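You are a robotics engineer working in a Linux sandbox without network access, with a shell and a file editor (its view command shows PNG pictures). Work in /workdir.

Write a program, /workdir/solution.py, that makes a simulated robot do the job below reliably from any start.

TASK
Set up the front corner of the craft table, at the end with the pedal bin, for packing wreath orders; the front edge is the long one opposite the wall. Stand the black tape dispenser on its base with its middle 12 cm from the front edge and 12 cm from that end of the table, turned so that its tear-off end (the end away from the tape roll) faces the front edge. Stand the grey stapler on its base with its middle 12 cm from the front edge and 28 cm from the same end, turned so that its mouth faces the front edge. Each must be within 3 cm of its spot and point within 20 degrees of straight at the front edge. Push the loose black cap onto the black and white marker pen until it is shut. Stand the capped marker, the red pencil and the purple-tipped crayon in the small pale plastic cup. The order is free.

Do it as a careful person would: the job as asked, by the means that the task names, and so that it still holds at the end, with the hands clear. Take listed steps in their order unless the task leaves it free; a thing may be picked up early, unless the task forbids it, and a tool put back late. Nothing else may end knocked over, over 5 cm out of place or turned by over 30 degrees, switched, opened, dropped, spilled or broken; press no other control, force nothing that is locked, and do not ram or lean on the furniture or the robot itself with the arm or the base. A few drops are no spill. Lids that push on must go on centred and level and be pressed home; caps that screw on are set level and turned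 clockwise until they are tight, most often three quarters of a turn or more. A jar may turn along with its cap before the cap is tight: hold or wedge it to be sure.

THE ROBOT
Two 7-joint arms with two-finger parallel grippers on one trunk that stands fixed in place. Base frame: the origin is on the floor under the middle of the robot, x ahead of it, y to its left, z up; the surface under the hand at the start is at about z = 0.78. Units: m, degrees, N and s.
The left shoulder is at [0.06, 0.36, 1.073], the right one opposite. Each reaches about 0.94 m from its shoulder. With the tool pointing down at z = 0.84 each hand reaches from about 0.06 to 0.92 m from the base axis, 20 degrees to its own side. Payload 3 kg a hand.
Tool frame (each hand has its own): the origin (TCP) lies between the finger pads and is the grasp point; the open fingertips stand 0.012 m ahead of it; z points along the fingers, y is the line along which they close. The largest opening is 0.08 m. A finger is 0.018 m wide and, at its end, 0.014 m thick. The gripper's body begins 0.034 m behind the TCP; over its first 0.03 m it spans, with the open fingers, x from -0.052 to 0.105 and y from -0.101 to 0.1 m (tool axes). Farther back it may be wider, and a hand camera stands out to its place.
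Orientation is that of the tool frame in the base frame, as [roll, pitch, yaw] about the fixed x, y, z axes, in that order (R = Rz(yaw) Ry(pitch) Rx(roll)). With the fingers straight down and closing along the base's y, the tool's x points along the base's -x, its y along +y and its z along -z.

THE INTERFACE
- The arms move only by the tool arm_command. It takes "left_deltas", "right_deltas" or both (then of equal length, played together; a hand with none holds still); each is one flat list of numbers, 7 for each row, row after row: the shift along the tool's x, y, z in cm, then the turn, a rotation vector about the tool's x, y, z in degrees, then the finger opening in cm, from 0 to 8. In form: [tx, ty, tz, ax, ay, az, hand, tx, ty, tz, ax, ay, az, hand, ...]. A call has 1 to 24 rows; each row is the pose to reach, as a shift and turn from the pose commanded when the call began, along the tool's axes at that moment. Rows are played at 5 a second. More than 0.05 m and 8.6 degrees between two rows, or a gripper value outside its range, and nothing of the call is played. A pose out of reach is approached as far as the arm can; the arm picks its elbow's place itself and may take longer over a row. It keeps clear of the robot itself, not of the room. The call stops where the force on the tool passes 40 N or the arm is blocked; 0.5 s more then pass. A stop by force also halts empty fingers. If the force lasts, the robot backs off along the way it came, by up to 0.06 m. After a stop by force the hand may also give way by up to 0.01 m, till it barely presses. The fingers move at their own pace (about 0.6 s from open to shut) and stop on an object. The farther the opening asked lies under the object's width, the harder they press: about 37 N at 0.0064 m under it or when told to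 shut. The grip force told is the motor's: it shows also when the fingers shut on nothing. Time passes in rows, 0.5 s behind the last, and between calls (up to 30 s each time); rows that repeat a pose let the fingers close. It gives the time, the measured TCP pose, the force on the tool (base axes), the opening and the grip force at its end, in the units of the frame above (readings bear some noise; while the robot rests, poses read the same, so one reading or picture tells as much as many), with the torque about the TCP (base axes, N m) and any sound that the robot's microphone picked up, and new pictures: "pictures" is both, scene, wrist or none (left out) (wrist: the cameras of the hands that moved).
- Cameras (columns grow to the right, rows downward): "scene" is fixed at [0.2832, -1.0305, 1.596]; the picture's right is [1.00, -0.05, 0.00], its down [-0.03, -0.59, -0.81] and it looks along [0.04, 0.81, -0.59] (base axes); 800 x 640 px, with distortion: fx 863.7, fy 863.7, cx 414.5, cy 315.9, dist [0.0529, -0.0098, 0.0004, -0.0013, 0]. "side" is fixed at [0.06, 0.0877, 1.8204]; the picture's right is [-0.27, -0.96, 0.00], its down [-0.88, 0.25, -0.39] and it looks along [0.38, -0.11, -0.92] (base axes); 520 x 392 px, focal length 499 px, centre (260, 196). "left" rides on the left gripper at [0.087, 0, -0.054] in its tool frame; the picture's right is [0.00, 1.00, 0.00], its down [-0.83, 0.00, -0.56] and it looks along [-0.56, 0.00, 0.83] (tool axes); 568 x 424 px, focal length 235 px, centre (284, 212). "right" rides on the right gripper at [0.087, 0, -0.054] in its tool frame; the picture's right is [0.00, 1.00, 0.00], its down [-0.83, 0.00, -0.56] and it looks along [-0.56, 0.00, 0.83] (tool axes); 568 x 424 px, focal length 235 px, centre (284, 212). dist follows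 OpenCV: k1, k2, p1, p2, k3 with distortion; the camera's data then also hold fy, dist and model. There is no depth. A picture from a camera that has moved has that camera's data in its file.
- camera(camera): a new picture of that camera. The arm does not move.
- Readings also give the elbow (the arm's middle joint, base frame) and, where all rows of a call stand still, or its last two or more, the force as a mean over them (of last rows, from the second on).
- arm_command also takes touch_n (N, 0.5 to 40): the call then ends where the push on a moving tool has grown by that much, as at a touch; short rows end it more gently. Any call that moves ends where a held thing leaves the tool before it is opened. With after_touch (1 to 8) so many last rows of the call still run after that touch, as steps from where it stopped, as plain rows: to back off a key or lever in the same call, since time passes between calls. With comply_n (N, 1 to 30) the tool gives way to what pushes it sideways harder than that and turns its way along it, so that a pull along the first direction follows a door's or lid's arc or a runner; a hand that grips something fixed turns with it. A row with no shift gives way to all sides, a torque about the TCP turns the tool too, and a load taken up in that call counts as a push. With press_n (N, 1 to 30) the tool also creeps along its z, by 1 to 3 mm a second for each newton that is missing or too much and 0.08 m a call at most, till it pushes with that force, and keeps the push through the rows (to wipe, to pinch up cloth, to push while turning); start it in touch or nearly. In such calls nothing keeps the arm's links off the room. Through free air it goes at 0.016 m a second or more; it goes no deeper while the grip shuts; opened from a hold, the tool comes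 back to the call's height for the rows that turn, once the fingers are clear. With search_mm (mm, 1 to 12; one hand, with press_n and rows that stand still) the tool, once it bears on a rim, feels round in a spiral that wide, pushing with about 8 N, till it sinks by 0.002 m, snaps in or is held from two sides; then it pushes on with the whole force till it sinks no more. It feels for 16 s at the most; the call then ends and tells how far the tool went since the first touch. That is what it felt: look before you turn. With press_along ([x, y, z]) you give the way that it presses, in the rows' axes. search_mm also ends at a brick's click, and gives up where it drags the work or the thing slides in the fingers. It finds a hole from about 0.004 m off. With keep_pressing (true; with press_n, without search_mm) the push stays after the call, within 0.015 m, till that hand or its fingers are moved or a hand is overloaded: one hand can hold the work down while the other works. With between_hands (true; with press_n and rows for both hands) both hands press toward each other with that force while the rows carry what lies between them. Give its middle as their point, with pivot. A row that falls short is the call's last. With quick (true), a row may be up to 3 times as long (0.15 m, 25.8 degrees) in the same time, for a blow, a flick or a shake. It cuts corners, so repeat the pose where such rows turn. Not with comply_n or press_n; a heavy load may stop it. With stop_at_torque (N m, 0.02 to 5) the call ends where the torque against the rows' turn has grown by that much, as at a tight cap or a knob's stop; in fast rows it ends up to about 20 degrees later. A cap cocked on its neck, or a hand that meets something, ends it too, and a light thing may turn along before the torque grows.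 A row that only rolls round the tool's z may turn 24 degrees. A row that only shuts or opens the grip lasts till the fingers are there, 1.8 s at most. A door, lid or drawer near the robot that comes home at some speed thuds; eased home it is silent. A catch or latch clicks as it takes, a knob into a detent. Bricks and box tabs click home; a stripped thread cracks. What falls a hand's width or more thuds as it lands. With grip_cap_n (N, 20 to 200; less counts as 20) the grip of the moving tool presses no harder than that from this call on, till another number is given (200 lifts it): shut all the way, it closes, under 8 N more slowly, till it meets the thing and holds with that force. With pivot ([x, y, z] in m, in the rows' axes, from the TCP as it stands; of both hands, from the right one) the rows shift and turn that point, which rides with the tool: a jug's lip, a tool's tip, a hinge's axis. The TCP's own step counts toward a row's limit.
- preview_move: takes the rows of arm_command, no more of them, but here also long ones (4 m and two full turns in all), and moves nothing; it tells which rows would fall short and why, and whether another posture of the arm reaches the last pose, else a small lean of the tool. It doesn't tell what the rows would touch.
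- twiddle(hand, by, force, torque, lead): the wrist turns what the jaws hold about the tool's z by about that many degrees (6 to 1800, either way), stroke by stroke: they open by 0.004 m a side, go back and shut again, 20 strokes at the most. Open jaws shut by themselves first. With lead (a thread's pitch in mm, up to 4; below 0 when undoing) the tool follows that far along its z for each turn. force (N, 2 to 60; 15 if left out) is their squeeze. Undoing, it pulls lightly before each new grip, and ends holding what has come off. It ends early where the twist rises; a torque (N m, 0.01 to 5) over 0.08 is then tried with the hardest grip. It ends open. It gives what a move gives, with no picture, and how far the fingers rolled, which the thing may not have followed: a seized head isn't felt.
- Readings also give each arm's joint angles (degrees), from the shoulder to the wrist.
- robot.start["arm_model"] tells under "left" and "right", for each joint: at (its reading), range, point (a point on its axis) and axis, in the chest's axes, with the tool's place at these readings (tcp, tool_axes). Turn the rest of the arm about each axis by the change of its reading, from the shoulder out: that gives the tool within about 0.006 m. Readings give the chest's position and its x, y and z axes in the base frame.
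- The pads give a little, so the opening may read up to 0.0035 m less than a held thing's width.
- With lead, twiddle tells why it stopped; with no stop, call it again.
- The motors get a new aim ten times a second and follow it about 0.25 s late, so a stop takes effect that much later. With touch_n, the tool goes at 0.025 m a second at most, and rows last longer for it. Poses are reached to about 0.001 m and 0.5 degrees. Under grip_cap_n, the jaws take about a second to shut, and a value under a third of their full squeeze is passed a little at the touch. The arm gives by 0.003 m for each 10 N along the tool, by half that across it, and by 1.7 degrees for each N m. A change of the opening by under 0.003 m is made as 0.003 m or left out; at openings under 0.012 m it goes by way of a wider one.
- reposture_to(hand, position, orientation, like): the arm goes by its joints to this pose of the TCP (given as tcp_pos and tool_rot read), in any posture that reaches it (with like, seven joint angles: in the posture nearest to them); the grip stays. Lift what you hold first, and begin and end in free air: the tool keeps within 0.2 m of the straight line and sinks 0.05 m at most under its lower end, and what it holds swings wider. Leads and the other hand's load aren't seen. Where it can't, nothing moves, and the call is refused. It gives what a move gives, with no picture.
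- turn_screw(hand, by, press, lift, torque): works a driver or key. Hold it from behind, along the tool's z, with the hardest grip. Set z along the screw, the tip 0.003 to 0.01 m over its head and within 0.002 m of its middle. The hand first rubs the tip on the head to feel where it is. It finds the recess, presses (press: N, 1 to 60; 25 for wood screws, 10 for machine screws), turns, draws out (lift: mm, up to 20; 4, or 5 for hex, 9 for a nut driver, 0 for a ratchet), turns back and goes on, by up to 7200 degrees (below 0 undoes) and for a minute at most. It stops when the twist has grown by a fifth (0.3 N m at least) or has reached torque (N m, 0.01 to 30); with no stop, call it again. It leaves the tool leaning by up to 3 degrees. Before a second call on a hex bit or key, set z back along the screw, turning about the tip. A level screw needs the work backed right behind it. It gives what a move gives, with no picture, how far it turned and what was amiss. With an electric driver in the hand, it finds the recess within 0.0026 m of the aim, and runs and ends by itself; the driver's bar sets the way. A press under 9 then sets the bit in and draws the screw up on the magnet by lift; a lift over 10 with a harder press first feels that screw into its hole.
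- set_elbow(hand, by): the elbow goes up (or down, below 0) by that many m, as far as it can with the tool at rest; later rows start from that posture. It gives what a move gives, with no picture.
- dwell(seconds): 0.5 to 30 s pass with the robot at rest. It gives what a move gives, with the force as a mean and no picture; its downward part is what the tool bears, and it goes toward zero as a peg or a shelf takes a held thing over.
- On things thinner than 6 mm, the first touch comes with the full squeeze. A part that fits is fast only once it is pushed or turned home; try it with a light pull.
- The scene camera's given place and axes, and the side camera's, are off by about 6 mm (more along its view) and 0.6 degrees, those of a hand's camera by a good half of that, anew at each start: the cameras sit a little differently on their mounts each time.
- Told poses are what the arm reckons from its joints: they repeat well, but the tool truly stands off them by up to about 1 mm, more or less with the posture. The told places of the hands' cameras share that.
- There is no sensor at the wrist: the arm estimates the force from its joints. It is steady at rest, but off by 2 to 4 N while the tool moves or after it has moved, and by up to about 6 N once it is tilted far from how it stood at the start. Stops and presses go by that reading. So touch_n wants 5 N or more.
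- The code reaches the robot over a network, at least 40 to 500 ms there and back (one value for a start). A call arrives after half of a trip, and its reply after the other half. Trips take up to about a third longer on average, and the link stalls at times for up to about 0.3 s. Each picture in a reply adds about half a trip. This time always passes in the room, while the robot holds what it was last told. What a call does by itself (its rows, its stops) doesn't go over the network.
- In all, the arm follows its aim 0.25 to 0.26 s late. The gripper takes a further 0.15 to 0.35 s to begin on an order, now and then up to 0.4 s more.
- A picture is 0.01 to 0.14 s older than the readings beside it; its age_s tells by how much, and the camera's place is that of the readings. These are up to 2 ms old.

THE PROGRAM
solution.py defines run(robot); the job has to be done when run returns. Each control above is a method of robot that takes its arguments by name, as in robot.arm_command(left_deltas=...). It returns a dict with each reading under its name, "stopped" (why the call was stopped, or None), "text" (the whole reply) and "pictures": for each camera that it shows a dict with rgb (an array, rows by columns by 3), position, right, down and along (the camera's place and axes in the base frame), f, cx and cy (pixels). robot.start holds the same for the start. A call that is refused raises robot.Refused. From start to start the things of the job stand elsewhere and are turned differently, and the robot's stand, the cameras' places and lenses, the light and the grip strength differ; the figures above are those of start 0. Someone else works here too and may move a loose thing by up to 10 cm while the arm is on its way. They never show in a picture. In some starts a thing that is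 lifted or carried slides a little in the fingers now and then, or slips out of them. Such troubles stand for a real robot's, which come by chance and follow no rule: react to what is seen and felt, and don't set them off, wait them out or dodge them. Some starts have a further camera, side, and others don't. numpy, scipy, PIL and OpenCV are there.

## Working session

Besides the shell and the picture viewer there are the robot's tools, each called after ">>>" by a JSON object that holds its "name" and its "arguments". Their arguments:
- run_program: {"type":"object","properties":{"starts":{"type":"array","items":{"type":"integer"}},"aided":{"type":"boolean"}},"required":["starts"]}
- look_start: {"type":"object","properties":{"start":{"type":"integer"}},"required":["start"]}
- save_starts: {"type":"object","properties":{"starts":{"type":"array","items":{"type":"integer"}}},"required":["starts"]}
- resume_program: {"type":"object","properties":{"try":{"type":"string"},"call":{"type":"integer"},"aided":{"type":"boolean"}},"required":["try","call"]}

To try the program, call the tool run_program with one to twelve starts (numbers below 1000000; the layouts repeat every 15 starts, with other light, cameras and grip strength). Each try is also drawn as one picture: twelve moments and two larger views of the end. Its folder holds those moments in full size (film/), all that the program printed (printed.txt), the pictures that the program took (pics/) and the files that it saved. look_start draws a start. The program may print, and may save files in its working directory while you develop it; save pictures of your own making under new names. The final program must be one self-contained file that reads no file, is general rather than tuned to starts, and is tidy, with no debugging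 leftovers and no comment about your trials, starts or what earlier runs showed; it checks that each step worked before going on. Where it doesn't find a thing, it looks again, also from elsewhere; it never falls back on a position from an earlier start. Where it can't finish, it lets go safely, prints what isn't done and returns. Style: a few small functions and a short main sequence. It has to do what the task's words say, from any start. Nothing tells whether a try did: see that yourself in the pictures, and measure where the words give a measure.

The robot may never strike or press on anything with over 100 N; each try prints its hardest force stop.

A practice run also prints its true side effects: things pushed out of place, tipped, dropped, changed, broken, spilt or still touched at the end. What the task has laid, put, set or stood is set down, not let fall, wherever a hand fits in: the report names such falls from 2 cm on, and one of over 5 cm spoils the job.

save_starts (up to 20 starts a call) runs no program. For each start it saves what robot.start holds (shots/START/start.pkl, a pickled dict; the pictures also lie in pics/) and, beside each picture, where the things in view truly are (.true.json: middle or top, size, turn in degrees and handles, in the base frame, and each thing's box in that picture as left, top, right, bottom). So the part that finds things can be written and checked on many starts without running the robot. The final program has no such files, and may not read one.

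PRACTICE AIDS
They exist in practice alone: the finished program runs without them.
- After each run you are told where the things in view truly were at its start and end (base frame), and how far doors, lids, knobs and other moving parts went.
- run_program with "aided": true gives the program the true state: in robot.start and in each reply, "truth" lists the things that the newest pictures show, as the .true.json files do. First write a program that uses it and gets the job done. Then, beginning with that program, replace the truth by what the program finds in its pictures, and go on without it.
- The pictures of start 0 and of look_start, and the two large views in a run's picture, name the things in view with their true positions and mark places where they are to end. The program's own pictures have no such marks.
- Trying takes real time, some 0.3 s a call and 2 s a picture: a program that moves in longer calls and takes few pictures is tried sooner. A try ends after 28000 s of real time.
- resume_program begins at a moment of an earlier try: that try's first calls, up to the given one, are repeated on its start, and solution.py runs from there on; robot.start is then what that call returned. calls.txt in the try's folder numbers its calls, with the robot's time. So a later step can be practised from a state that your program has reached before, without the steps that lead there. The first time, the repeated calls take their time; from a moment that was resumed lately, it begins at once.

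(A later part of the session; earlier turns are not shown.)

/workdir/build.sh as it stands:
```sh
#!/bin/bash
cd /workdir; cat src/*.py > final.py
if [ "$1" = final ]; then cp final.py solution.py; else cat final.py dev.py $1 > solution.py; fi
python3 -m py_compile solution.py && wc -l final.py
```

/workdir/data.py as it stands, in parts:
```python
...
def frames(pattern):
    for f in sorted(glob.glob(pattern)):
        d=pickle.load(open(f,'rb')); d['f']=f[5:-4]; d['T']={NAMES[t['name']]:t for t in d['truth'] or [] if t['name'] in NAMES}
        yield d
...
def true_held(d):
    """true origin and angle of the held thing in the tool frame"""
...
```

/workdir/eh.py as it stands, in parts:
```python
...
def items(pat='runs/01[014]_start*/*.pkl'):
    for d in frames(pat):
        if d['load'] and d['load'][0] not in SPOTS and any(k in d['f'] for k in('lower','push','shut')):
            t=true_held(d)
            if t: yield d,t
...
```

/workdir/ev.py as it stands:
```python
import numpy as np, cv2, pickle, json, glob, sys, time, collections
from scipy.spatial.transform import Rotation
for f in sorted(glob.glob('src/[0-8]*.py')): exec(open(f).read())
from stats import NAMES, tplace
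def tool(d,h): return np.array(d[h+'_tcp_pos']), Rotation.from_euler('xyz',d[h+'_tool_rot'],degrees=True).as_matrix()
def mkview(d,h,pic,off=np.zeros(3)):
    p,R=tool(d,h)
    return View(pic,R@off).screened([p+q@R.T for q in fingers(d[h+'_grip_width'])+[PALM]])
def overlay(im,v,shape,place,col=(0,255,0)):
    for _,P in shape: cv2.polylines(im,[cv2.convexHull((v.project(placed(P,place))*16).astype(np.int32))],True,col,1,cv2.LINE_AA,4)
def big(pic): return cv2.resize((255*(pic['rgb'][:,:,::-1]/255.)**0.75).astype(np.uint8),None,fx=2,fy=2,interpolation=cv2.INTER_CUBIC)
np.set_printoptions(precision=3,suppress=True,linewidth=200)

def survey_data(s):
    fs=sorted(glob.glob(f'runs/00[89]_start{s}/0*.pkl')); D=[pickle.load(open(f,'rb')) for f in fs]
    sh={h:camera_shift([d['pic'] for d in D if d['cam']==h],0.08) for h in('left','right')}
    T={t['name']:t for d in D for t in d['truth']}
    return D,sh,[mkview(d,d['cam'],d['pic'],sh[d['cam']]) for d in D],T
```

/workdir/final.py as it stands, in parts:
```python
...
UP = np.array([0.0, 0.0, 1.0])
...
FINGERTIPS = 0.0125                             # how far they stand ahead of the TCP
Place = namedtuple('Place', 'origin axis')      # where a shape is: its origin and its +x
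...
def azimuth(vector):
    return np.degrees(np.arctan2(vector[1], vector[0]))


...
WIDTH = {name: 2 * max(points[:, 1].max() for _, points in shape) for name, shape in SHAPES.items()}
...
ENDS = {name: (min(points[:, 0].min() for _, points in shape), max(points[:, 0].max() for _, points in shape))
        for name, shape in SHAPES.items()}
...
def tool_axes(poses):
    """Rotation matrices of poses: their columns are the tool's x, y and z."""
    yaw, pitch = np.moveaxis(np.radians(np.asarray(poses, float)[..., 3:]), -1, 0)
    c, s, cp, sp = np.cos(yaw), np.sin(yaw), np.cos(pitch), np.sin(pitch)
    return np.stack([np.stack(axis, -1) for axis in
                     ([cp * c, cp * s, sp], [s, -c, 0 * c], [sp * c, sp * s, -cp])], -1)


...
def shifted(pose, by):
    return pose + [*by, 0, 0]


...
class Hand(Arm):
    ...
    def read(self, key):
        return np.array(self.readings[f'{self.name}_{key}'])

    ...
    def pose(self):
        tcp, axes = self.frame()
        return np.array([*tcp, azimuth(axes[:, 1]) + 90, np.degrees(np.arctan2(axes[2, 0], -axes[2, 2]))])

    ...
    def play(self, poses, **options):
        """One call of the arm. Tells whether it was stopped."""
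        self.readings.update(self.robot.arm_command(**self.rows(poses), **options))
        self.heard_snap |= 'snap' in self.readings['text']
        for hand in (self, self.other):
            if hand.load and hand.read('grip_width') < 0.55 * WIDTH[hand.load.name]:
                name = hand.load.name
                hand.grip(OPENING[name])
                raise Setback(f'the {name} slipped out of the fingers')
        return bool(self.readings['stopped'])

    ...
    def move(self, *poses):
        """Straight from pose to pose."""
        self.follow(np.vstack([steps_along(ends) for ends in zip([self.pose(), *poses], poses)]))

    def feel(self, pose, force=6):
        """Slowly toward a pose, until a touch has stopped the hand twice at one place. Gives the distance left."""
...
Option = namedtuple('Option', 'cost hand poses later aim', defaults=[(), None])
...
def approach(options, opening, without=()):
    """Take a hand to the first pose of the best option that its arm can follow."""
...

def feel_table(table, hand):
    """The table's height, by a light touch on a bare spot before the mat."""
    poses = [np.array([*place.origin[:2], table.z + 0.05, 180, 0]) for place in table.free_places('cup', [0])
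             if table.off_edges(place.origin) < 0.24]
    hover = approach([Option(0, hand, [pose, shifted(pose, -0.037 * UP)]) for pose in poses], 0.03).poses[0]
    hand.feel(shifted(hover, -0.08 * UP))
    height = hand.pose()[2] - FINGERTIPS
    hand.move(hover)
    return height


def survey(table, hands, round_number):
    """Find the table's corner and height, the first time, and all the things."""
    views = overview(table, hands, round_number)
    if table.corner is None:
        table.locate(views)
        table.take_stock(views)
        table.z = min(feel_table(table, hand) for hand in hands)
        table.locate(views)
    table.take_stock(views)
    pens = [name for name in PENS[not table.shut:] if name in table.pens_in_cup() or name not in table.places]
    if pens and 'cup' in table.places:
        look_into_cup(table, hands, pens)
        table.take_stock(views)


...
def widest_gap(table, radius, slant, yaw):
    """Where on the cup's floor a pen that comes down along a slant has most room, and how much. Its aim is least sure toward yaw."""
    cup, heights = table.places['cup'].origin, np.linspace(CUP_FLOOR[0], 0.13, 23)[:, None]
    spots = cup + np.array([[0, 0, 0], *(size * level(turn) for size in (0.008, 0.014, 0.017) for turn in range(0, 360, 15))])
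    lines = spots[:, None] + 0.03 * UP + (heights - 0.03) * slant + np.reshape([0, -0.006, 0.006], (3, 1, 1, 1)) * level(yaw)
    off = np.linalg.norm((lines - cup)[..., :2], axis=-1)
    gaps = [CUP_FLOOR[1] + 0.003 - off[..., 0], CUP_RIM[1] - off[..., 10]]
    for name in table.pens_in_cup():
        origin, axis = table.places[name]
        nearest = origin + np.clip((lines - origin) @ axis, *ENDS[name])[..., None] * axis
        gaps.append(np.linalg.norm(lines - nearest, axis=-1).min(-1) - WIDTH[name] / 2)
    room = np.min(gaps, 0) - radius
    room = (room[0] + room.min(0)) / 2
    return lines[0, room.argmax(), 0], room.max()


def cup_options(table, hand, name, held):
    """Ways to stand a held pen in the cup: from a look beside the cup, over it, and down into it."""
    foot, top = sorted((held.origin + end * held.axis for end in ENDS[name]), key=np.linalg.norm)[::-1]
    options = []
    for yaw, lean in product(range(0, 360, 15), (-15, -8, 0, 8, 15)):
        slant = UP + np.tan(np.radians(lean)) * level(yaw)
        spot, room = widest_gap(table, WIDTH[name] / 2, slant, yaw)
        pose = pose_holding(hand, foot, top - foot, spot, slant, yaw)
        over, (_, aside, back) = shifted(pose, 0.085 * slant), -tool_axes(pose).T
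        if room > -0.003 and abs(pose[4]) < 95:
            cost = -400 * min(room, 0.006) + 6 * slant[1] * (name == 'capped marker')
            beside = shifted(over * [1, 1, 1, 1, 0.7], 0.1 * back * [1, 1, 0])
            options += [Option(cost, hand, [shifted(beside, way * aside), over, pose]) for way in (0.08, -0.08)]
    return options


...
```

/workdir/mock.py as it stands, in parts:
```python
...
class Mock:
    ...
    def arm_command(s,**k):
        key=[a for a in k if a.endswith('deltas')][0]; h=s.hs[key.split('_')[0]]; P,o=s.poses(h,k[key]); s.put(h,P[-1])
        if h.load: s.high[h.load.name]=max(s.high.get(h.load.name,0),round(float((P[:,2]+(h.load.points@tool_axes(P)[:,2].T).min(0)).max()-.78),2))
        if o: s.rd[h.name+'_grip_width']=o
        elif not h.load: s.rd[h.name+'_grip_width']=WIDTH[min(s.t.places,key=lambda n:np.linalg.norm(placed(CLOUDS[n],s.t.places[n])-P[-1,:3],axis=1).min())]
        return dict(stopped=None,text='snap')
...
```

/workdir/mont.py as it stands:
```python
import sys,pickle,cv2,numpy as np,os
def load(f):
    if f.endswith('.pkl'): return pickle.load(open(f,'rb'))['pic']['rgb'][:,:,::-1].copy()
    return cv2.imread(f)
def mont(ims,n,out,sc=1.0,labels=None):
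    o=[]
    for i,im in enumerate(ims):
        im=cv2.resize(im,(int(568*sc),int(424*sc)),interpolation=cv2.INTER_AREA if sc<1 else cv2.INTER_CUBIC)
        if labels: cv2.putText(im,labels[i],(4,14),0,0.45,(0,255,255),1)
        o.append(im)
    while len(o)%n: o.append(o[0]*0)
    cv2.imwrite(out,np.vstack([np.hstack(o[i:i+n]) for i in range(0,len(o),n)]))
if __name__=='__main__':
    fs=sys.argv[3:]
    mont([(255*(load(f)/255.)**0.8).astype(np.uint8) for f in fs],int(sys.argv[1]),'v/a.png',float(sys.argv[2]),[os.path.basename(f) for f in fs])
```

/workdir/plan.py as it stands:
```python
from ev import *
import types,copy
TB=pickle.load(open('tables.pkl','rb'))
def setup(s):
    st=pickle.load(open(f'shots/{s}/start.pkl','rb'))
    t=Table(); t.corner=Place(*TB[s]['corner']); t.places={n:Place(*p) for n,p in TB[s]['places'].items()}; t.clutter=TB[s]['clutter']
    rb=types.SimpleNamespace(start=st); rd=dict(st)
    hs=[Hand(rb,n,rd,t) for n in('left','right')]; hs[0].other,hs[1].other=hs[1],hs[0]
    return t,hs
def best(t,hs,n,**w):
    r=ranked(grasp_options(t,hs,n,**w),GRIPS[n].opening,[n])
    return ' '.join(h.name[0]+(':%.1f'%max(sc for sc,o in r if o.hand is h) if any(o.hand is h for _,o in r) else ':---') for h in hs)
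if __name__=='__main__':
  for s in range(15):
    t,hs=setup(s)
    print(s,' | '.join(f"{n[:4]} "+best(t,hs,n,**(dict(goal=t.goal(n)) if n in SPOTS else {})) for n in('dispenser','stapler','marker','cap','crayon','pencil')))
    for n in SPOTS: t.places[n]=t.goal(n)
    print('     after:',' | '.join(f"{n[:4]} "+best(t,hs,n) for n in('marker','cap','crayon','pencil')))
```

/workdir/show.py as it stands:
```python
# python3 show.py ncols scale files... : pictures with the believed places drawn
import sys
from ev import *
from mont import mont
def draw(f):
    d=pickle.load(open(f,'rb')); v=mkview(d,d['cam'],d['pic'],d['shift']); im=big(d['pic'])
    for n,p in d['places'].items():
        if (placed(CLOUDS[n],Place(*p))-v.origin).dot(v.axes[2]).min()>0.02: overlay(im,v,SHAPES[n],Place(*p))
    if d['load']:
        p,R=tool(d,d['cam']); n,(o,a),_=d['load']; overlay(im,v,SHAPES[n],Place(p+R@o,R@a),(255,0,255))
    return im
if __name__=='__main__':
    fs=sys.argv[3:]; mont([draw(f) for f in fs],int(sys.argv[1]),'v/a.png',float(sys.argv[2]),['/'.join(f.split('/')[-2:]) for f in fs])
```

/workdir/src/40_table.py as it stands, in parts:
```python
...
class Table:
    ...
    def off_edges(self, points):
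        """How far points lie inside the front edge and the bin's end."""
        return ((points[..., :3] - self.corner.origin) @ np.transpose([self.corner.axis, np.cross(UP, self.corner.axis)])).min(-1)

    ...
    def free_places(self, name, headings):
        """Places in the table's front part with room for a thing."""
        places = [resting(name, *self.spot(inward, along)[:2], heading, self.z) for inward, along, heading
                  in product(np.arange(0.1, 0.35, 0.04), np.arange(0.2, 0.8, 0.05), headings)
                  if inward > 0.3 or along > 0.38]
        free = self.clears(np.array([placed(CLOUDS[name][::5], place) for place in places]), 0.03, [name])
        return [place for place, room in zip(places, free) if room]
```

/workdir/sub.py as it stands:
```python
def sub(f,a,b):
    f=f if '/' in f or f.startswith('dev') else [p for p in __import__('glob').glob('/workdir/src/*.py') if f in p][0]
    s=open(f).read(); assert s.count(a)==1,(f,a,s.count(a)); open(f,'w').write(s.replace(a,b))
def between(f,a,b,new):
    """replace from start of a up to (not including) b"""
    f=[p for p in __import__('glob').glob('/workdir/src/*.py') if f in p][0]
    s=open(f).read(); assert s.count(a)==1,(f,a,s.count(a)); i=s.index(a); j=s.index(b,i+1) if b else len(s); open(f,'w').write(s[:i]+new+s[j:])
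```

```bash
cd /workdir; echo == 52; grep -B6 -A8 -E "SETBACK" runs/023_start52/log.txt | grep -v stock | sed -E 's/ +/ /g' | cut -c1-150; echo == 50;  grep -B9 -A3 -E "SETBACK no" runs/023_start50/log.txt | grep -v "stock\|PREV" | sed -E 's/ +/ /g' | cut -c1-150 | head -40; echo == 49; grep -E "pencil|SETB|truth cup" runs/023_start49/log.txt | grep -v "stock" | sed -E 's/ +/ /g' | cut -c1-150
```

```text
== 52
[149] > fetch crayon
[155] approach right [ 0.371 0.292 0.875 159.821 -10. ] j [71 44 -6 84 -7 52 91]
[156] find crayon True 0.81 err mm [-0.2, -0.3, -0.1] az -20 tilt 90 true -20.0 0
[159] feel right left mm 0.8 F [ 0. -0.9 -1.3]
[160] grip right 0 0.0
[161] grip right 0.032 0.032
[162] SETBACK the fingers missed the crayon
[162] > let_go
[164] > survey
[164] > overview
[167] truth crayon [0.424, 0.182, 0.784] -37.0 90 pic 26
[186] > look_into_cup
[189] find cup True 0.74 err mm [-2.4, 0.2, -0.1] az 0 tilt 0 true -108.0 0
[196] find cup True 0.8 err mm [1.1, -0.9, -0.1] az 0 tilt 0 true -108.0 0
== 50
[5] truth stapler [0.357, 0.319, 0.796] -90.0 0 pic 1
[11] camera [ 3.5 0.5 -5.8]
[16] truth cap [0.44, -0.16, 0.802] -90.0 0 pic 4
[22] camera [-2.1 -2.4 5.2]
[22] > feel_table left
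[26] approach left [ 0.407 0.522 0.83 180. 0. ] j [-24 4 -1 159 0 17 -25]
[29] feel left left mm 42.4 F [-0.3 -1. 0.1]
[30] > feel_table right
[30] SETBACK no hand has room and reach for it
[30] > let_go
[32] > survey
[32] > overview
== 49
[5] truth cup [0.55, 0.216, 0.81] -112.0 0 pic 1
[5] truth pencil [0.265, 0.185, 0.784] 85.0 0 pic 1
[183] > stand_in_cup pencil
[183] > fetch pencil
[190] find pencil True 0.79 err mm [-0.6, 2.6, -0.7] az 85 tilt 90 true 85.0 0
[205] truth pencil [0.389, 0.162, 0.969] 165.0 73 pic 31
[214] truth cup [0.555, 0.217, 0.81] -113.0 0 pic 32
[214] truth pencil [0.523, 0.204, 0.866] -18.0 96 pic 32
[221] truth pencil [0.471, 0.221, 0.784] -23.0 180 pic 33
[226] in cup pencil False False err mm [60.5, -16.1, 78.9] az -17 tilt 7 true -23.0 180
[231] in cup pencil False False err mm [58.0, -14.2, 78.9] az -17 tilt 7 true -23.0 180
[236] in cup pencil False False err mm [58.0, -13.8, 78.9] az -17 tilt 7 true -23.0 180
[236] SETBACK the pencil is not to be seen in the cup
[266] > stand_in_cup pencil
[266] > fetch pencil
[271] find pencil True 0.81 err mm [3.6, -2.5, -0.7] az -22 tilt 90 true -23.0 180
[284] truth pencil [0.426, 0.213, 0.957] 151.0 112 pic 46
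[290] truth pencil [0.571, 0.224, 0.87] -115.0 90 pic 47
[297] truth pencil [0.552, 0.241, 0.865] -36.0 70 pic 48
[307] in cup pencil False False err mm [19.2, -15.4, 0.9] az -120 tilt 0 true -36.0 70
[312] in cup pencil True [0.48, 0.18, 0.65] err mm [-0.6, 0.5, -1.2] az 136 tilt 19 true -36.0 70
[344] in cup pencil False False err mm [0.2, -2.9, -1.2] az 136 tilt 19 true -36.0 70
[351] in cup pencil True [0.51, 0.12, 0.63] err mm [-0.8, 0.1, -1.2] az 136 tilt 19 true -36.0 70
```

```bash
cd /workdir; awk -F'[][]' '$2>=183 && $2<=222' runs/023_start49/log.txt | sed -E 's/ +/ /g' | cut -c1-190; OMP_NUM_THREADS=1 python3 show.py 3 0.75 runs/023_start49/03[0-2]*.pkl; grep "truth pencil" runs/023_start55/log.txt | head -3
```

```text
[183] find cup True 0.8 err mm [-1.1, 1.5, -0.4] az 0 tilt 0 true -112.0 0
[183] in cup capped marker True [0.63, 0.63] err mm [-0.4, 2.0, -3.4] az -84 tilt 26 true -177.0 29
[183] in cup crayon True [0.75, 0.75] err mm [6.3, 9.6, -2.6] az 55 tilt 13 true 26.0 90
[183] > stand_in_cup pencil
[183] > fetch pencil
[189] approach right [ 0.261 0.161 0.874 264.834 -10. ] j [ 66 17 3 132 5 21 -21]
[190] find pencil True 0.79 err mm [-0.6, 2.6, -0.7] az 85 tilt 90 true 85.0 0
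[193] feel right left mm 0.6 F [ 0.6 -1. 0. ]
[194] grip right 0 0.0055
[194] > lower_into_cup right
[195] PREVIEW right hand would fall short: row 13, 14, 15, 16, 17, 18, 19, 20, 21, 22, 23 (row 13: the arm would meet the other arm; short by 0.015 m and 7.0 degrees; another
[196] PREVIEW right hand would fall short: row 14, 15, 16 (row 14: the arm would meet the other arm; short by 0.009 m and 3.0 degrees; another posture of the arm reaches the 
[197] PREVIEW right hand would fall short: row 12, 13, 14, 15, 16, 17, 18, 19, 20, 21, 22, 23 (row 12: the arm would meet the other arm; short by 0.007 m and 3.0 degrees; ano
[198] PREVIEW right hand would fall short: row 15, 16, 17, 18, 19, 20, 21, 22, 23, 24 (row 15: the arm would meet the other arm; short by 0.008 m and 3.0 degrees; another pos
[199] PREVIEW right hand would fall short: row 18, 19, 20, 21, 22, 23, 24 (row 18: the arm would meet the other arm; short by 0.047 m and 0.0 degrees; another posture of the 
[200] PREVIEW right hand would fall short: row 15, 16, 17, 18, 19, 20, 21 (row 15: the arm would meet the other arm; short by 0.008 m and 4.0 degrees; another posture of the 
[201] PREVIEW right hand would fall short: row 15, 16, 17, 18, 19, 20, 21 (row 15: the arm would meet the other arm; short by 0.01 m and 5.0 degrees; another posture of the a
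[202] PREVIEW right hand would fall short: row 15, 16, 17, 18, 19, 20, 21 (row 15: the arm would meet the other arm; short by 0.017 m and 7.0 degrees; another posture of the 
[204] approach right [ 0.386 0.162 0.975 345. 61.39 ] j [ 75 20 -3 113 -69 68 -52]
[205] truth pencil [0.389, 0.162, 0.969] 165.0 73 pic 31
[205] find cup True 0.71 err mm [-1.6, 0.0, -0.4] az 0 tilt 0 true -112.0 0
[213] feel right left mm 8.2 F [ 0.2 -4.5 -2.1]
[214] truth marker [0.556, 0.202, 0.84] -177.0 29 pic 32
[214] truth cup [0.555, 0.217, 0.81] -113.0 0 pic 32
[214] truth pencil [0.523, 0.204, 0.866] -18.0 96 pic 32
[214] truth crayon [0.542, 0.217, 0.83] 27.0 90 pic 32
[214] truth cap [0.556, 0.177, 0.887] -60.0 29 pic 32
[214] find cup False 0.36 err mm [-6.6, -2.0, -0.4] az 0 tilt 0 true -113.0 0
[215] grip right 0.0174 0.0174
[216] > look_into_cup
[221] truth pencil [0.471, 0.221, 0.784] -23.0 180 pic 33
[221] find cup True 0.54 err mm [-1.8, 0.3, -0.4] az 0 tilt 0 true -113.0 0
[7]        truth pencil [0.35, -0.07, 0.784] -90.0 0 pic 1
[240]        truth pencil [0.394, -0.014, 0.784] -87.0 18 pic 41
[280]        truth pencil [0.523, -0.03, 0.957] 105.0 72 pic 50
```

View /workdir/v/a.png

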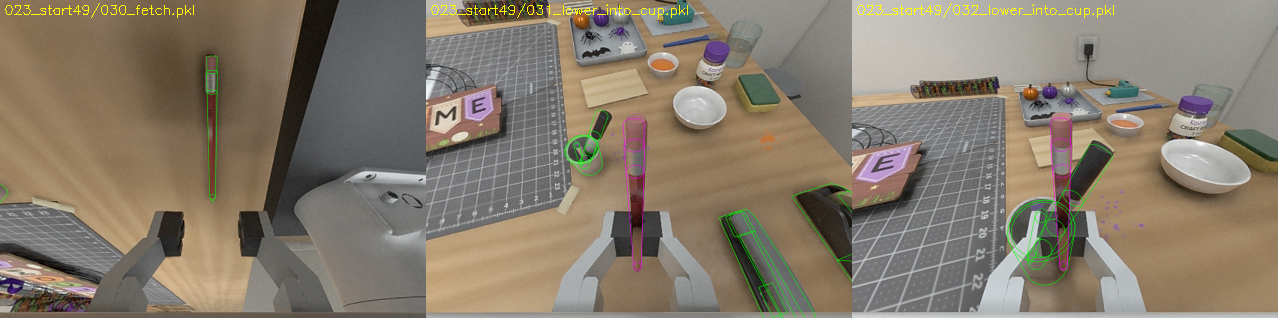

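```bash
cd /workdir; cat > erod.py <<'E'
from data import *
E=collections.defaultdict(list)
for r in sorted(glob.glob('runs/01[79]_start*')+glob.glob('runs/02[03]_start*')):
    D=[d for d in frames(r+'/*_lower_into_cup.pkl') if d['load']]
    for a,b in zip(D,D[1:]):
        n=a['load'][0]
        if n=='capped marker' or b['load'][0]!=n or b[b['cam']+'_tcp_pos'][2]>a[a['cam']+'_tcp_pos'][2]-.03 or n not in a['T']: continue
        h=Place(*a['load'][1]); t=true_held(a)
        foot=lambda p: max((p.origin+e*p.axis for e in ENDS[n]),key=np.linalg.norm)
        p,R=tool(b,b['cam']); cup=Place(*b['places']['cup']); o,ax=p+R@h.origin,R@h.axis
        f=p+R@foot(h); rim=o+ax*(.84-o[2])/ax[2]
        E[n].append(((foot(t)-foot(h))[2]*1e3,np.linalg.norm((f-cup.origin)[:2])*1e3,np.linalg.norm((rim-cup.origin)[:2])*1e3,np.degrees(np.arccos(abs(ax[2]))),(azimuth(R[:,1])+90)%360))
for n,e in E.items():
    e=np.array(e); print(n)
    for lab,c in zip(['foot err z','foot r','rim r','lean','yaw'],e.T): print(lab.ljust(10),' '.join(f'{x:3.0f}' for x in c))
E
OMP_NUM_THREADS=1 python3 erod.py
```

```text
crayon
foot err z   2   2   2   3   2   1   3   2   4   3   8   1   2   3   3   6   2   3  -0   2   3   2   4   2   2   3   3   3   1   2   2   1
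foot r      14  17  16  17   8  17  17  15  17  15  15  17  16  16  14  14   4  17  17  17  17  14  17  15  14  15  17  11  17  16  17  17
rim r       14  17  18  17   8  16  17  15  17  15  14  17  18  18  14  14   4  17  17  17  18  15  17  15  14  15  17  18  17  17  17  17
lean         8   8   8   1  15   0   0   8   0   0   8   0   8   8   8   0   8   0   0   0   8   8   0   8   0   0   0   8   0   1   0   0
yaw        255 270 315 285 345 285 270 270 255 270 300 270 315 315 300 270   0 255 270 300 300 270 300 270 270 270 285   0 285 255 255 270
pencil
foot err z   2   4   3   2   2   2   0   4   4   3   2   1   6   1   1   4   3   3   3   2   7   0   3   2   3   4   3   3   1   0   6   7   3
foot r      18  17  18  16  18  16  15  17  17  13  16  17  17  17  17  17  17  17  17  18  17  20  17  14  20  17  17  18  17  15  18  17  17
rim r       18  19  17  16  18  17  15  17  17  13  16  17  17  17  17  17  17  17  17  17  17  16  17  14  25  17  16  18  17  19  17  17  17
lean         0   8   0   0   0   0   8   0   0   0   0   0   0   0   0   0   0   0   0   0   0   8   0   8   7   0   0   0   0   8   0   0   0
yaw        315 315 285 270 270 330 270 330 270 270 300 330 285 285 285 255 255 270 330 315 285 330 270 270 345 330 330 255 270 345 270 285 255
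```

```bash
cd /workdir; python3 - <<'E'
from sub import *
sub('60',"""    room = (room[0] + room.min(0)) / 2
""","""    room = np.where(gaps[1][0] > radius + 0.003, (room[0] + room.min(0)) / 2, -1)       # pens give way, the rim does not
""")
sub('60',"""        over, (_, aside, back) = shifted(pose, 0.085 * slant), -tool_axes(pose).T
""","""        inward = (table.places['cup'].origin - spot - 0.06 * slant) * [0.5, 0.5, 0]
        over, (_, aside, back) = shifted(pose, 0.085 * slant + inward), -tool_axes(pose).T
""")
sub('50',"""            if hand.load and hand.read('grip_width') < 0.55 * WIDTH[hand.load.name]:
""","""            felt = hand is self and 'left the tool' in str(self.readings['stopped'])
            if hand.load and (felt or hand.read('grip_width') < 0.55 * WIDTH[hand.load.name]):
""")
E
cat > solution.py <<'E'
import numpy as np
def run(robot):
    o=robot.start; z0=o['left_tcp_pos'][2]
    def go(z,stride,**kw):
        d=(o['left_tcp_pos'][2]-z)*100; n=min(24,max(1,int(abs(d)/stride+.999))); d=np.clip(d,-24*stride,24*stride)
        return robot.arm_command(left_deltas=sum([[0,0,d*(k+1)/n,0,0,0,3] for k in range(n)]+[[0,0,d,0,0,0,3]]*(not kw),[]),**kw)
    for stride,tn in ((.14,6),(.07,6),(.3,6)):
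      for lead in (1,3,5,7,10,14):
        o=go(.7925+lead/1000,1); t=o['clock']; z=o['left_tcp_pos'][2]
        o=go(.77,stride,touch_n=tn)
        print(stride,lead,round(z,4),o['left_tcp_pos'][2],round(o['clock']-t,1),o['left_force'][2],(o['stopped'] or '')[11:75])
        o=go(.81,1)
E
```

```text
(no output)
```

>>> {"name": "resume_program", "arguments": {"try": "023_start53", "call": 26}}

```text
start 53: the program ran to its end; ended at 150 s after 54 calls; force stops 6, the hardest at 40 N; side effects: none; picture: runs/024_start53/film.png
truly, at the start (base frame, m): marker pen middle [0.491, 0.04, 0.789], turned 0.0 degrees; glue stick cup middle [0.555, 0.159, 0.81], turned -15.0 degrees; pencil middle [0.262, 0.139, 0.784], turned 88.0 degrees; crayon middle [0.408, 0.375, 0.784], turned 132.0 degrees; tape dispenser middle [0.43, 0.15, 0.816], turned -120.0 degrees; craft table right corner top [0.38, -0.06, 0.78], turned -90.0 degrees; stapler middle [0.5, 0.491, 0.796], turned -90.0 degrees; bead jar lid middle [0.765, -0.105, 0.859], turned -90.0 degrees; bead jar middle [0.765, -0.105, 0.821], turned -90.0 degrees; sponge middle [0.68, -0.19, 0.796]; small bowl middle [0.66, -0.03, 0.801], turned -90.0 degrees; marker pen cap middle [0.49, -0.16, 0.802], turned -90.0 degrees; brush water jar middle [0.82, -0.21, 0.822], turned -90.0 degrees; stapler arm middle [0.5, 0.489, 0.821], turned to -0.0 degrees (shut 0.0, open 9.0); paint dish middle [0.835, -0.01, 0.793], turned -90.0 degrees; craft brush middle [0.94, -0.149, 0.784], turned -87.0 degrees
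truly, at the end (base frame, m): marker pen middle [0.491, 0.04, 0.789], turned 0.0 degrees; glue stick cup middle [0.555, 0.159, 0.81], turned -15.0 degrees; pencil middle [0.262, 0.139, 0.784], turned 88.0 degrees; crayon middle [0.408, 0.375, 0.784], turned 132.0 degrees; tape dispenser middle [0.43, 0.15, 0.816], turned -120.0 degrees; craft table right corner top [0.38, -0.06, 0.78], turned -90.0 degrees; stapler middle [0.5, 0.491, 0.796], turned -90.0 degrees; stapler arm middle [0.5, 0.489, 0.821], turned to -0.0 degrees (shut 0.0, open 9.0); welcome sign middle [0.763, 0.622, 0.801], turned -84.0 degrees
truly, parts that move: stapler arm turns from 0 (shut) to 9 (open) degrees: -0 at the start, -0 to -0 on the way, -0 at the end
0.14 1 0.7937 0.7922 1.5 1.0 row 4 (left hand): the force on the tool changed by as much as w
0.14 3 0.7958 0.792 1.8 0.3 row 5 (left hand): the force on the tool changed by as much as w
0.14 5 0.7982 0.7922 2.0 2.1 row 7 (left hand): the force on the tool passed its limit at 40 
0.14 7 0.7999 0.7923 2.4 0.6 row 9 (left hand): the force on the tool changed by as much as w
0.14 10 0.8026 0.7922 2.5 2.1 row 10 (left hand): the force on the tool passed its limit at 40
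0.14 14 0.8066 0.7923 3.3 0.1 row 13 (left hand): the force on the tool changed by as much as 
0.07 1 0.794 0.7923 1.8 -0.1 row 6 (left hand): the force on the tool changed by as much as w
0.07 3 0.7961 0.7923 2.3 0.9 row 9 (left hand): the force on the tool passed its limit at 40 
0.07 5 0.7975 0.7922 3.0 0.4 row 12 (left hand): the force on the tool changed by as much as 
0.07 7 0.7991 0.7923 3.7 0.3 row 15 (left hand): the force on the tool changed by as much as 
0.07 10 0.8028 0.7921 4.6 -0.2 row 20 (left hand): the force on the tool changed by as much as 
0.07 14 0.807 0.7921 5.6 0.6 row 24 (left hand): the force on the tool changed by as much as 
0.3 1 0.7929 0.7924 1.0 -0.3 row 2 (left hand): the force on the tool passed its limit at 40 
0.3 3 0.7955 0.7921 1.3 0.5 row 4 (left hand): the force on the tool changed by as much as w
0.3 5 0.7978 0.7922 1.4 2.2 row 4 (left hand): the force on the tool changed by as much as w
0.3 7 0.7993 0.7922 1.3 1.7 row 4 (left hand): the force on the tool passed its limit at 40 
0.3 10 0.8021 0.7923 1.8 0.5 row 6 (left hand): the force on the tool changed by as much as w
0.3 14 0.8067 0.7923 2.0 2.3 row 7 (left hand): the force on the tool passed its limit at 40
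```

```bash
cd /workdir; python3 - <<'E'
from sub import *
between('60',"def feel_table(","def survey(",'''def feel_table(table, hands):
    """The table's height, by a light touch on a bare spot before the mat."""
    poses = [np.array([*place.origin[:2], table.z + 0.05, 180, 0]) for place in table.free_places('cup', [0])
             if table.off_edges(place.origin) < 0.24]
    options = [Option(hand.side, hand, [pose, shifted(pose, -0.037 * UP)]) for hand, pose in product(hands, poses)]
    _, hand, (hover, _), *_ = approach(options, 0.03)
    hand.feel(shifted(hover, -0.08 * UP))
    height = hand.pose()[2] - FINGERTIPS
    hand.move(hover)
    return height


''')
sub('60',"table.z = min(feel_table(table, hand) for hand in hands)","table.z = feel_table(table, hands)")
E
grep -h -A3 "feel_table right" runs/02[03]*/log.txt runs/019*/log.txt | grep "feel right" | awk '{printf "%s ", $6}'; echo; grep -h -A3 "feel_table left" runs/02[03]*/log.txt runs/019*/log.txt | grep "feel left" | awk '{printf "%s ", $6}'; echo
./build.sh; cat mock.py | head -70; (OMP_NUM_THREADS=1 timeout 550 python3 mock.py 0 7 0 0 & OMP_NUM_THREADS=1 timeout 550 python3 mock.py 8 14 0 0; wait) 2>&1 | tail -18 | cut -c1-160
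```

```text
42.9 42.1 42.6 42.1 42.7 42.6 41.6 42.3 42.3 42.2 42.5 41.9 42.1 42.4 42.4 42.9 42.5 42.4 42.1 45.1 42.6 42.5 42.2 42.2 42.5 42.2 41.9 
42.6 42.5 50.1 42.5 42.2 42.4 42.4 42.2 42.5 42.3 42.5 42.4 42.4 42.4 42.5 42.7 42.2 42.3 42.1 42.6 42.5 42.4 42.3 44.6 42.1 42.3 42.7 42.3 
1288 final.py
# kinematic mock: python3 mock.py first last seed spread [order]
import sys
from plan import *
class Refused(Exception): pass
class Mock:
    Refused=Refused
    def __init__(s,t,hs): s.t,s.hs,s.rd=t,{h.name:h for h in hs},hs[0].readings; s.high={}; s.n=0
    def poses(s,h,rows):
        tcp,ax=h.frame(); r=np.reshape(rows,(-1,7)); P=tcp+r[:,:3]/100@ax.T; R=ax@Rotation.from_rotvec(r[:,3:6],degrees=True).as_matrix()
        return np.array([[*p,azimuth(a[:,1])+90,np.degrees(np.arctan2(a[2,0],-a[2,2]))] for p,a in zip(P,R)]),r[-1,6]/100
    def put(s,h,pose):
        s.rd[h.name+'_tcp_pos']=pose[:3]; s.rd[h.name+'_tool_rot']=[180,-pose[4],pose[3]]; s.rd[h.name+'_joint angles']=np.zeros(7)
    def preview_move(s,**k):
        (key,rows),=k.items(); h=s.hs[key.split('_')[0]]
        return dict(text='every row is in reach' if h.solve(s.poses(h,rows)[0])[1].min()>-1 else 'no')
    def arm_command(s,**k):
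        key=[a for a in k if a.endswith('deltas')][0]; h=s.hs[key.split('_')[0]]; P,o=s.poses(h,k[key]); s.put(h,P[-1])
        if h.load: s.high[h.load.name]=max(s.high.get(h.load.name,0),round(float((P[:,2]+(h.load.points@tool_axes(P)[:,2].T).min(0)).max()-.78),2))
        if o: s.rd[h.name+'_grip_width']=o
        elif not h.load: s.rd[h.name+'_grip_width']=WIDTH[min(s.t.places,key=lambda n:np.linalg.norm(placed(CLOUDS[n],s.t.places[n])-P[-1,:3],axis=1).min())]
        return dict(stopped=None,text='snap')
    def reposture_to(s,hand,position,orientation,like):
        s.rd[hand+'_tcp_pos']=position; s.rd[hand+'_tool_rot']=orientation; s.rd[hand+'_joint angles']=np.zeros(7)
        if s.hs[hand].load: s.high['unwound']=s.hs[hand].load.name
        return {}
import ev
G=ev.__dict__
Hand.check_load=lambda s:None; Hand.look=lambda s:None; Table.find=lambda s,n,v:True
G['look_from_side']=lambda t,hs,n: G['look_at'](hs,t.places[n].origin+.03*UP,azimuth(t.places[n].axis)+np.array([70,90,110,250,270,290]),-50,.25)
def fic(t,n,v):
    cup=t.places['cup']; p=t.places[n]; end=int(p.axis[2]<0); up=p.axis*(-1)**end; d=(p.origin-cup.origin+up*.1)[:2]; d/=np.linalg.norm(d)
    if n=='capped marker': t.places[n]=in_cup(n,cup,-d,d,end)
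    t.seen_in_cup.add(n); return True
Table.find_in_cup=fic
def trial(s,seed,spread,order):
    t,hs=setup(s); rb=Mock(t,hs); rng=np.random.default_rng(seed*100+s); moved=''
    for h in hs: h.robot=rb
    if spread:
        for n in rng.choice(list(t.places),2,replace=False):
            for _ in range(50):
                p=t.places[n]; q=Place(p.origin+level(rng.uniform(0,360))*rng.uniform(.03,spread),Rotation.from_rotvec(UP*rng.normal(0,.4)).apply(p.axis))
                if t.clears(placed(CLOUDS[n],q),.012,[n]) and t.off_edges(placed(CLOUDS[n],q)).min()>0: t.places[n]=q; moved+=n+' '; break
    out=[]; todo=list(order); fails=0
    while todo and fails<5:
        n=todo.pop(0)
        try: G['JOBS'][n](t,hs,n)
        except Setback as e:
            out.append(f'{n}: {e} @'+'/'.join(f.name for f in traceback.extract_tb(e.__traceback__)[2:4])); todo.insert(1,n); fails+=1
            for h in hs:
                if h.load:
                    try: G['put_aside'](t,h)
                    except Setback: out.append('STUCK'); fails=9
        if not todo: todo=[n for n in order if not t.is_done(n)]
    print(s,moved,'OK' if not todo else 'FAIL',' '.join(f'{k[:4]} {v}' for k,v in rb.high.items()),rb.aside if hasattr(rb,'aside') else '',list(dict.fromkeys(out)),flush=True)
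    return t,hs
import traceback
_pa=G['put_aside']
def pa(t,h,*a): h.robot.aside=getattr(h.robot,'aside',[])+[h.load.name]; _pa(t,h,*a)
G['put_aside']=pa
if __name__=='__main__':
    a=sys.argv; order=list(JOBS)
    if len(a)>5: order=[order[int(k)] for k in a[5]]
    for s in range(int(a[1]),int(a[2])+1): trial(s,int(a[3]),float(a[4]),order)
8  OK mark 0.09 cap 0.16 capp 0.09 disp 0.04 stap 0.03 cray 0.09 penc 0.1  []
0  OK mark 0.08 cap 0.16 capp 0.09 disp 0.03 stap 0.03 cray 0.09 penc 0.1  []
1  OK mark 0.05 cap 0.16 capp 0.09 disp 0.03 stap 0.03 cray 0.09 penc 0.1  []
9  OK mark 0.05 cap 0.16 capp 0.09 disp 0.03 stap 0.03 cray 0.09 penc 0.1  []
2  OK mark 0.08 cap 0.16 capp 0.09 disp 0.03 stap 0.03 cray 0.09 penc 0.1  []
10  OK mark 0.08 cap 0.16 capp 0.09 disp 0.03 stap 0.03 cray 0.09 penc 0.1  []
3  OK mark 0.08 cap 0.16 capp 0.09 disp 0.03 stap 0.03 cray 0.09 penc 0.1  []
11  OK mark 0.07 cap 0.16 capp 0.09 disp 0.03 stap 0.03 cray 0.09 penc 0.1  []
4  OK mark 0.05 cap 0.16 capp 0.09 disp 0.03 stap 0.03 cray 0.09 penc 0.1  []
12  OK mark 0.09 cap 0.16 capp 0.09 disp 0.03 stap 0.03 cray 0.09 penc 0.09 ['marker'] []
5  OK mark 0.06 cap 0.16 capp 0.09 disp 0.03 stap 0.03 cray 0.09 penc 0.09  []
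13  OK mark 0.09 cap 0.19 capp 0.09 disp 0.04 stap 0.03 cray 0.09 penc 0.09  []
6  OK mark 0.05 cap 0.16 capp 0.11 disp 0.03 stap 0.03 cray 0.09 penc 0.09  []
14  OK mark 0.05 cap 0.16 capp 0.09 disp 0.03 stap 0.03 cray 0.09 penc 0.09  []
7  OK mark 0.09 cap 0.19 capp 0.09 disp 0.03 stap 0.03 cray 0.09 penc 0.09  []
```

```bash
cd /workdir; awk -F'[][]' '$2<=40' runs/020_start39/log.txt | sed -E 's/ +/ /g' | cut -c1-250; sed -n 24,32p runs/020_start39/calls.txt
```

```text
[0] > survey
[0] > overview
[7] truth marker [0.541, -0.16, 0.789] 0.0 90 pic 1
[7] truth cup [0.747, -0.042, 0.81] 21.0 0 pic 1
[7] truth pencil [0.327, -0.015, 0.784] -84.0 0 pic 1
[7] truth crayon [0.468, 0.269, 0.784] -57.0 0 pic 1
[7] truth dispenser [0.492, 0.017, 0.816] -120.0 0 pic 1
[7] truth stapler [0.313, 0.257, 0.796] -90.0 0 pic 1
[7] truth cap [0.54, -0.36, 0.802] -90.0 0 pic 1
[13] camera [-3.9 -2.7 4.1]
[24] camera [-0.2 2.7 0.1]
[24] stock 0.78 [ 0.3 -0.48 0.78] {'dispenser': [0.492, 0.018], 'stapler': [0.313, 0.257], 'cup': [0.746, -0.04], 'marker': [0.541, -0.16], 'pencil': [0.327, -0.019], 'crayon': [0.468, 0.271], 'cap': [0.541, -0.36]}
[24] > feel_table left
[28] approach left [ 0.52 0.32 0.83 180. 0. ] j [-11 14 14 145 -8 22 11]
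[30] feel left left mm 50.1 F [0.9 1.6 0.2]
[31] > feel_table right
[37] approach right [ 0.4 0.12 0.83 180. 0. ] j [ 54 28 1 119 -1 33 55]
[40] feel right left mm 42.6 F [-0.8 0.1 0.3]
24 29.6 s camera
25 61.0 s arm_command
26 64.1 s reposture_to
27 64.4 s preview_move
28 68.2 s arm_command
29 73.9 s arm_command
30 75.5 s arm_command
31 76.7 s arm_command
32 79.4 s arm_command
```

```bash
cd /workdir; grep -E "truth crayon|find crayon" runs/020_start39/log.txt | head -4 | sed -E 's/ +/ /g'; grep -c . runs/020_start39/calls.txt; cat > solution.py <<'E'
import numpy as np
def run(robot):
    o=robot.start; print(o['left_tcp_pos'],o['left_force'],o['left_grip_width'])
    for k in range(4):
        o=robot.arm_command(left_deltas=sum([[0,0,.1405*(k+1),0,0,0,3] for k in range(24)],[]),touch_n=6)
        print(o['left_tcp_pos'],o['left_force'],o['stopped'])
    c=robot.camera(camera='left')
E
```

```text
[7] truth crayon [0.468, 0.269, 0.784] -57.0 0 pic 1
[48] truth crayon [0.528, 0.298, 0.784] -56.0 90 pic 7
[155] find crayon True 0.81 err mm [2.4, -1.9, 0.1] az -56 tilt 90 true -56.0 90
[158] find crayon True 0.83 err mm [1.0, -1.4, 0.1] az -56 tilt 90 true -56.0 90
259
```

>>> {"name": "resume_program", "arguments": {"try": "020_start39", "call": 28}}

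```text
start 39: the program ran to its end; ended at 79 s after 5 calls; force stops 0; side effects: crayon is still touched; picture: runs/025_start39/film.png
truly, at the start (base frame, m): marker pen middle [0.541, -0.16, 0.789], turned 0.0 degrees; glue stick cup middle [0.747, -0.042, 0.81], turned 21.0 degrees; pencil middle [0.327, -0.015, 0.784], turned -84.0 degrees; crayon middle [0.468, 0.269, 0.784], turned -57.0 degrees; tape dispenser middle [0.492, 0.017, 0.816], turned -120.0 degrees; craft table right corner top [0.43, -0.26, 0.78], turned -90.0 degrees; stapler middle [0.313, 0.257, 0.796], turned -90.0 degrees; marker pen cap middle [0.54, -0.36, 0.802], turned -90.0 degrees; welcome sign middle [0.813, 0.422, 0.801], turned -84.0 degrees; stapler arm middle [0.313, 0.256, 0.821], turned to -0.0 degrees (shut 0.0, open 9.0); small bowl middle [0.71, -0.23, 0.801], turned -90.0 degrees; tied mesh curl middle [0.858, 0.505, 0.814], its own corners [[0.872, 0.494, 0.81], [0.87, 0.535, 0.813], [0.854, 0.53, 0.812], [0.843, 0.477, 0.81]], 100% lying open
truly, at the end (base frame, m): marker pen middle [0.541, -0.16, 0.789], turned 0.0 degrees; glue stick cup middle [0.747, -0.042, 0.81], turned 21.0 degrees; pencil middle [0.327, -0.015, 0.784], turned -84.0 degrees; crayon middle [0.528, 0.297, 0.784], turned -56.0 degrees; tape dispenser middle [0.492, 0.017, 0.816], turned -120.0 degrees; craft table right corner top [0.43, -0.26, 0.78], turned -90.0 degrees; stapler middle [0.313, 0.257, 0.796], turned -90.0 degrees; stapler arm middle [0.313, 0.256, 0.821], turned to -0.0 degrees (shut 0.0, open 9.0); welcome sign middle [0.813, 0.422, 0.801], turned -84.0 degrees; tied mesh curl middle [0.858, 0.505, 0.814], its own corners [[0.872, 0.494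, 0.81], [0.87, 0.535, 0.813], [0.854, 0.53, 0.812], [0.843, 0.477, 0.81]], 100% lying open; marker pen cap middle [0.54, -0.36, 0.802], turned -90.0 degrees; wreath middle [0.882, 0.437, 0.793], turned -90.0 degrees; tied mesh curl middle [0.868, 0.54, 0.84], its own corners [[0.862, 0.497, 0.825], [0.887, 0.578, 0.834], [0.881, 0.578, 0.832], [0.845, 0.504, 0.826]], 56% lying open; tied mesh curl middle [0.85, 0.594, 0.832], its own corners [[0.847, 0.621, 0.834], [0.881, 0.611, 0.832], [0.872, 0.585, 0.828], [0.821, 0.565, 0.819]], 100% lying open; tied mesh curl middle [0.907, 0.513, 0.813], its own corners [[0.93, 0.486, 0.795], [0.914, 0.552, 0.809], [0.9, 0.552, 0.81], [0.888, 0.484, 0.808]], 81% lying open; tied mesh curl middle [0.865, 0.57, 0.871], its own corners [[0.831, 0.557, 0.878], [0.871, 0.609, 0.853], [0.889, 0.596, 0.862], [0.853, 0.545, 0.887]], 32% lying open
truly, parts that move: stapler arm turns from 0 (shut) to 9 (open) degrees: -0 at the start, -0 to -0 on the way, -0 at the end
[0.5185, 0.3194, 0.8297] [1.0, -0.5, -0.5] 0.0302
[0.5189, 0.3195, 0.8001] [1.0, 1.0, 0.6] stopped in row 24 (left hand): the force on the tool changed by as much as was asked; the commanded pose now lies on the row's line, as far along as the tool got
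[0.5192, 0.3194, 0.8001] [0.6, 2.2, 1.3] stopped in row 3 (left hand): the force on the tool changed by as much as was asked; the commanded pose now lies on the row's line, as far along as the tool got
[0.5192, 0.3191, 0.8] [-0.3, 2.1, 2.1] stopped in row 4 (left hand): the force on the tool changed by as much as was asked; the commanded pose now lies on the row's line, as far along as the tool got
[0.5192, 0.3196, 0.8001] [1.3, 1.0, 2.8] stopped in row 3 (left hand): the force on the tool changed by as much as was asked; the commanded pose now lies on the row's line, as far along as the tool got
```

```bash
cd /workdir; python3 - <<'E'
from sub import *
between('60',"def feel_table(","def survey(",'''def feel_table(table, hands):
    """The table's height, by light touches on two bare spots before the mat."""
    heights, poses = [], [np.array([*place.origin[:2], table.z + 0.05, 180, 0]) for place in table.free_places('cup', [0])
                          if table.off_edges(place.origin) < 0.24]
    with suppress(NoRoom):
        while len(heights) < 2:
            options = [Option(hand.side, hand, [pose, shifted(pose, -0.037 * UP)]) for hand, pose in product(hands, poses)]
            _, hand, (hover, _), *_ = approach(options, 0.03)
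            hand.feel(shifted(hover, -0.08 * UP))
            heights.append(hand.pose()[2] - FINGERTIPS)
            hand.move(hover)
            poses = [pose for pose in poses if np.linalg.norm(pose - hover) > 0.07]
    return min(heights, default=table.z)


''')
E
./build.sh
```

```text
1291 final.py
```

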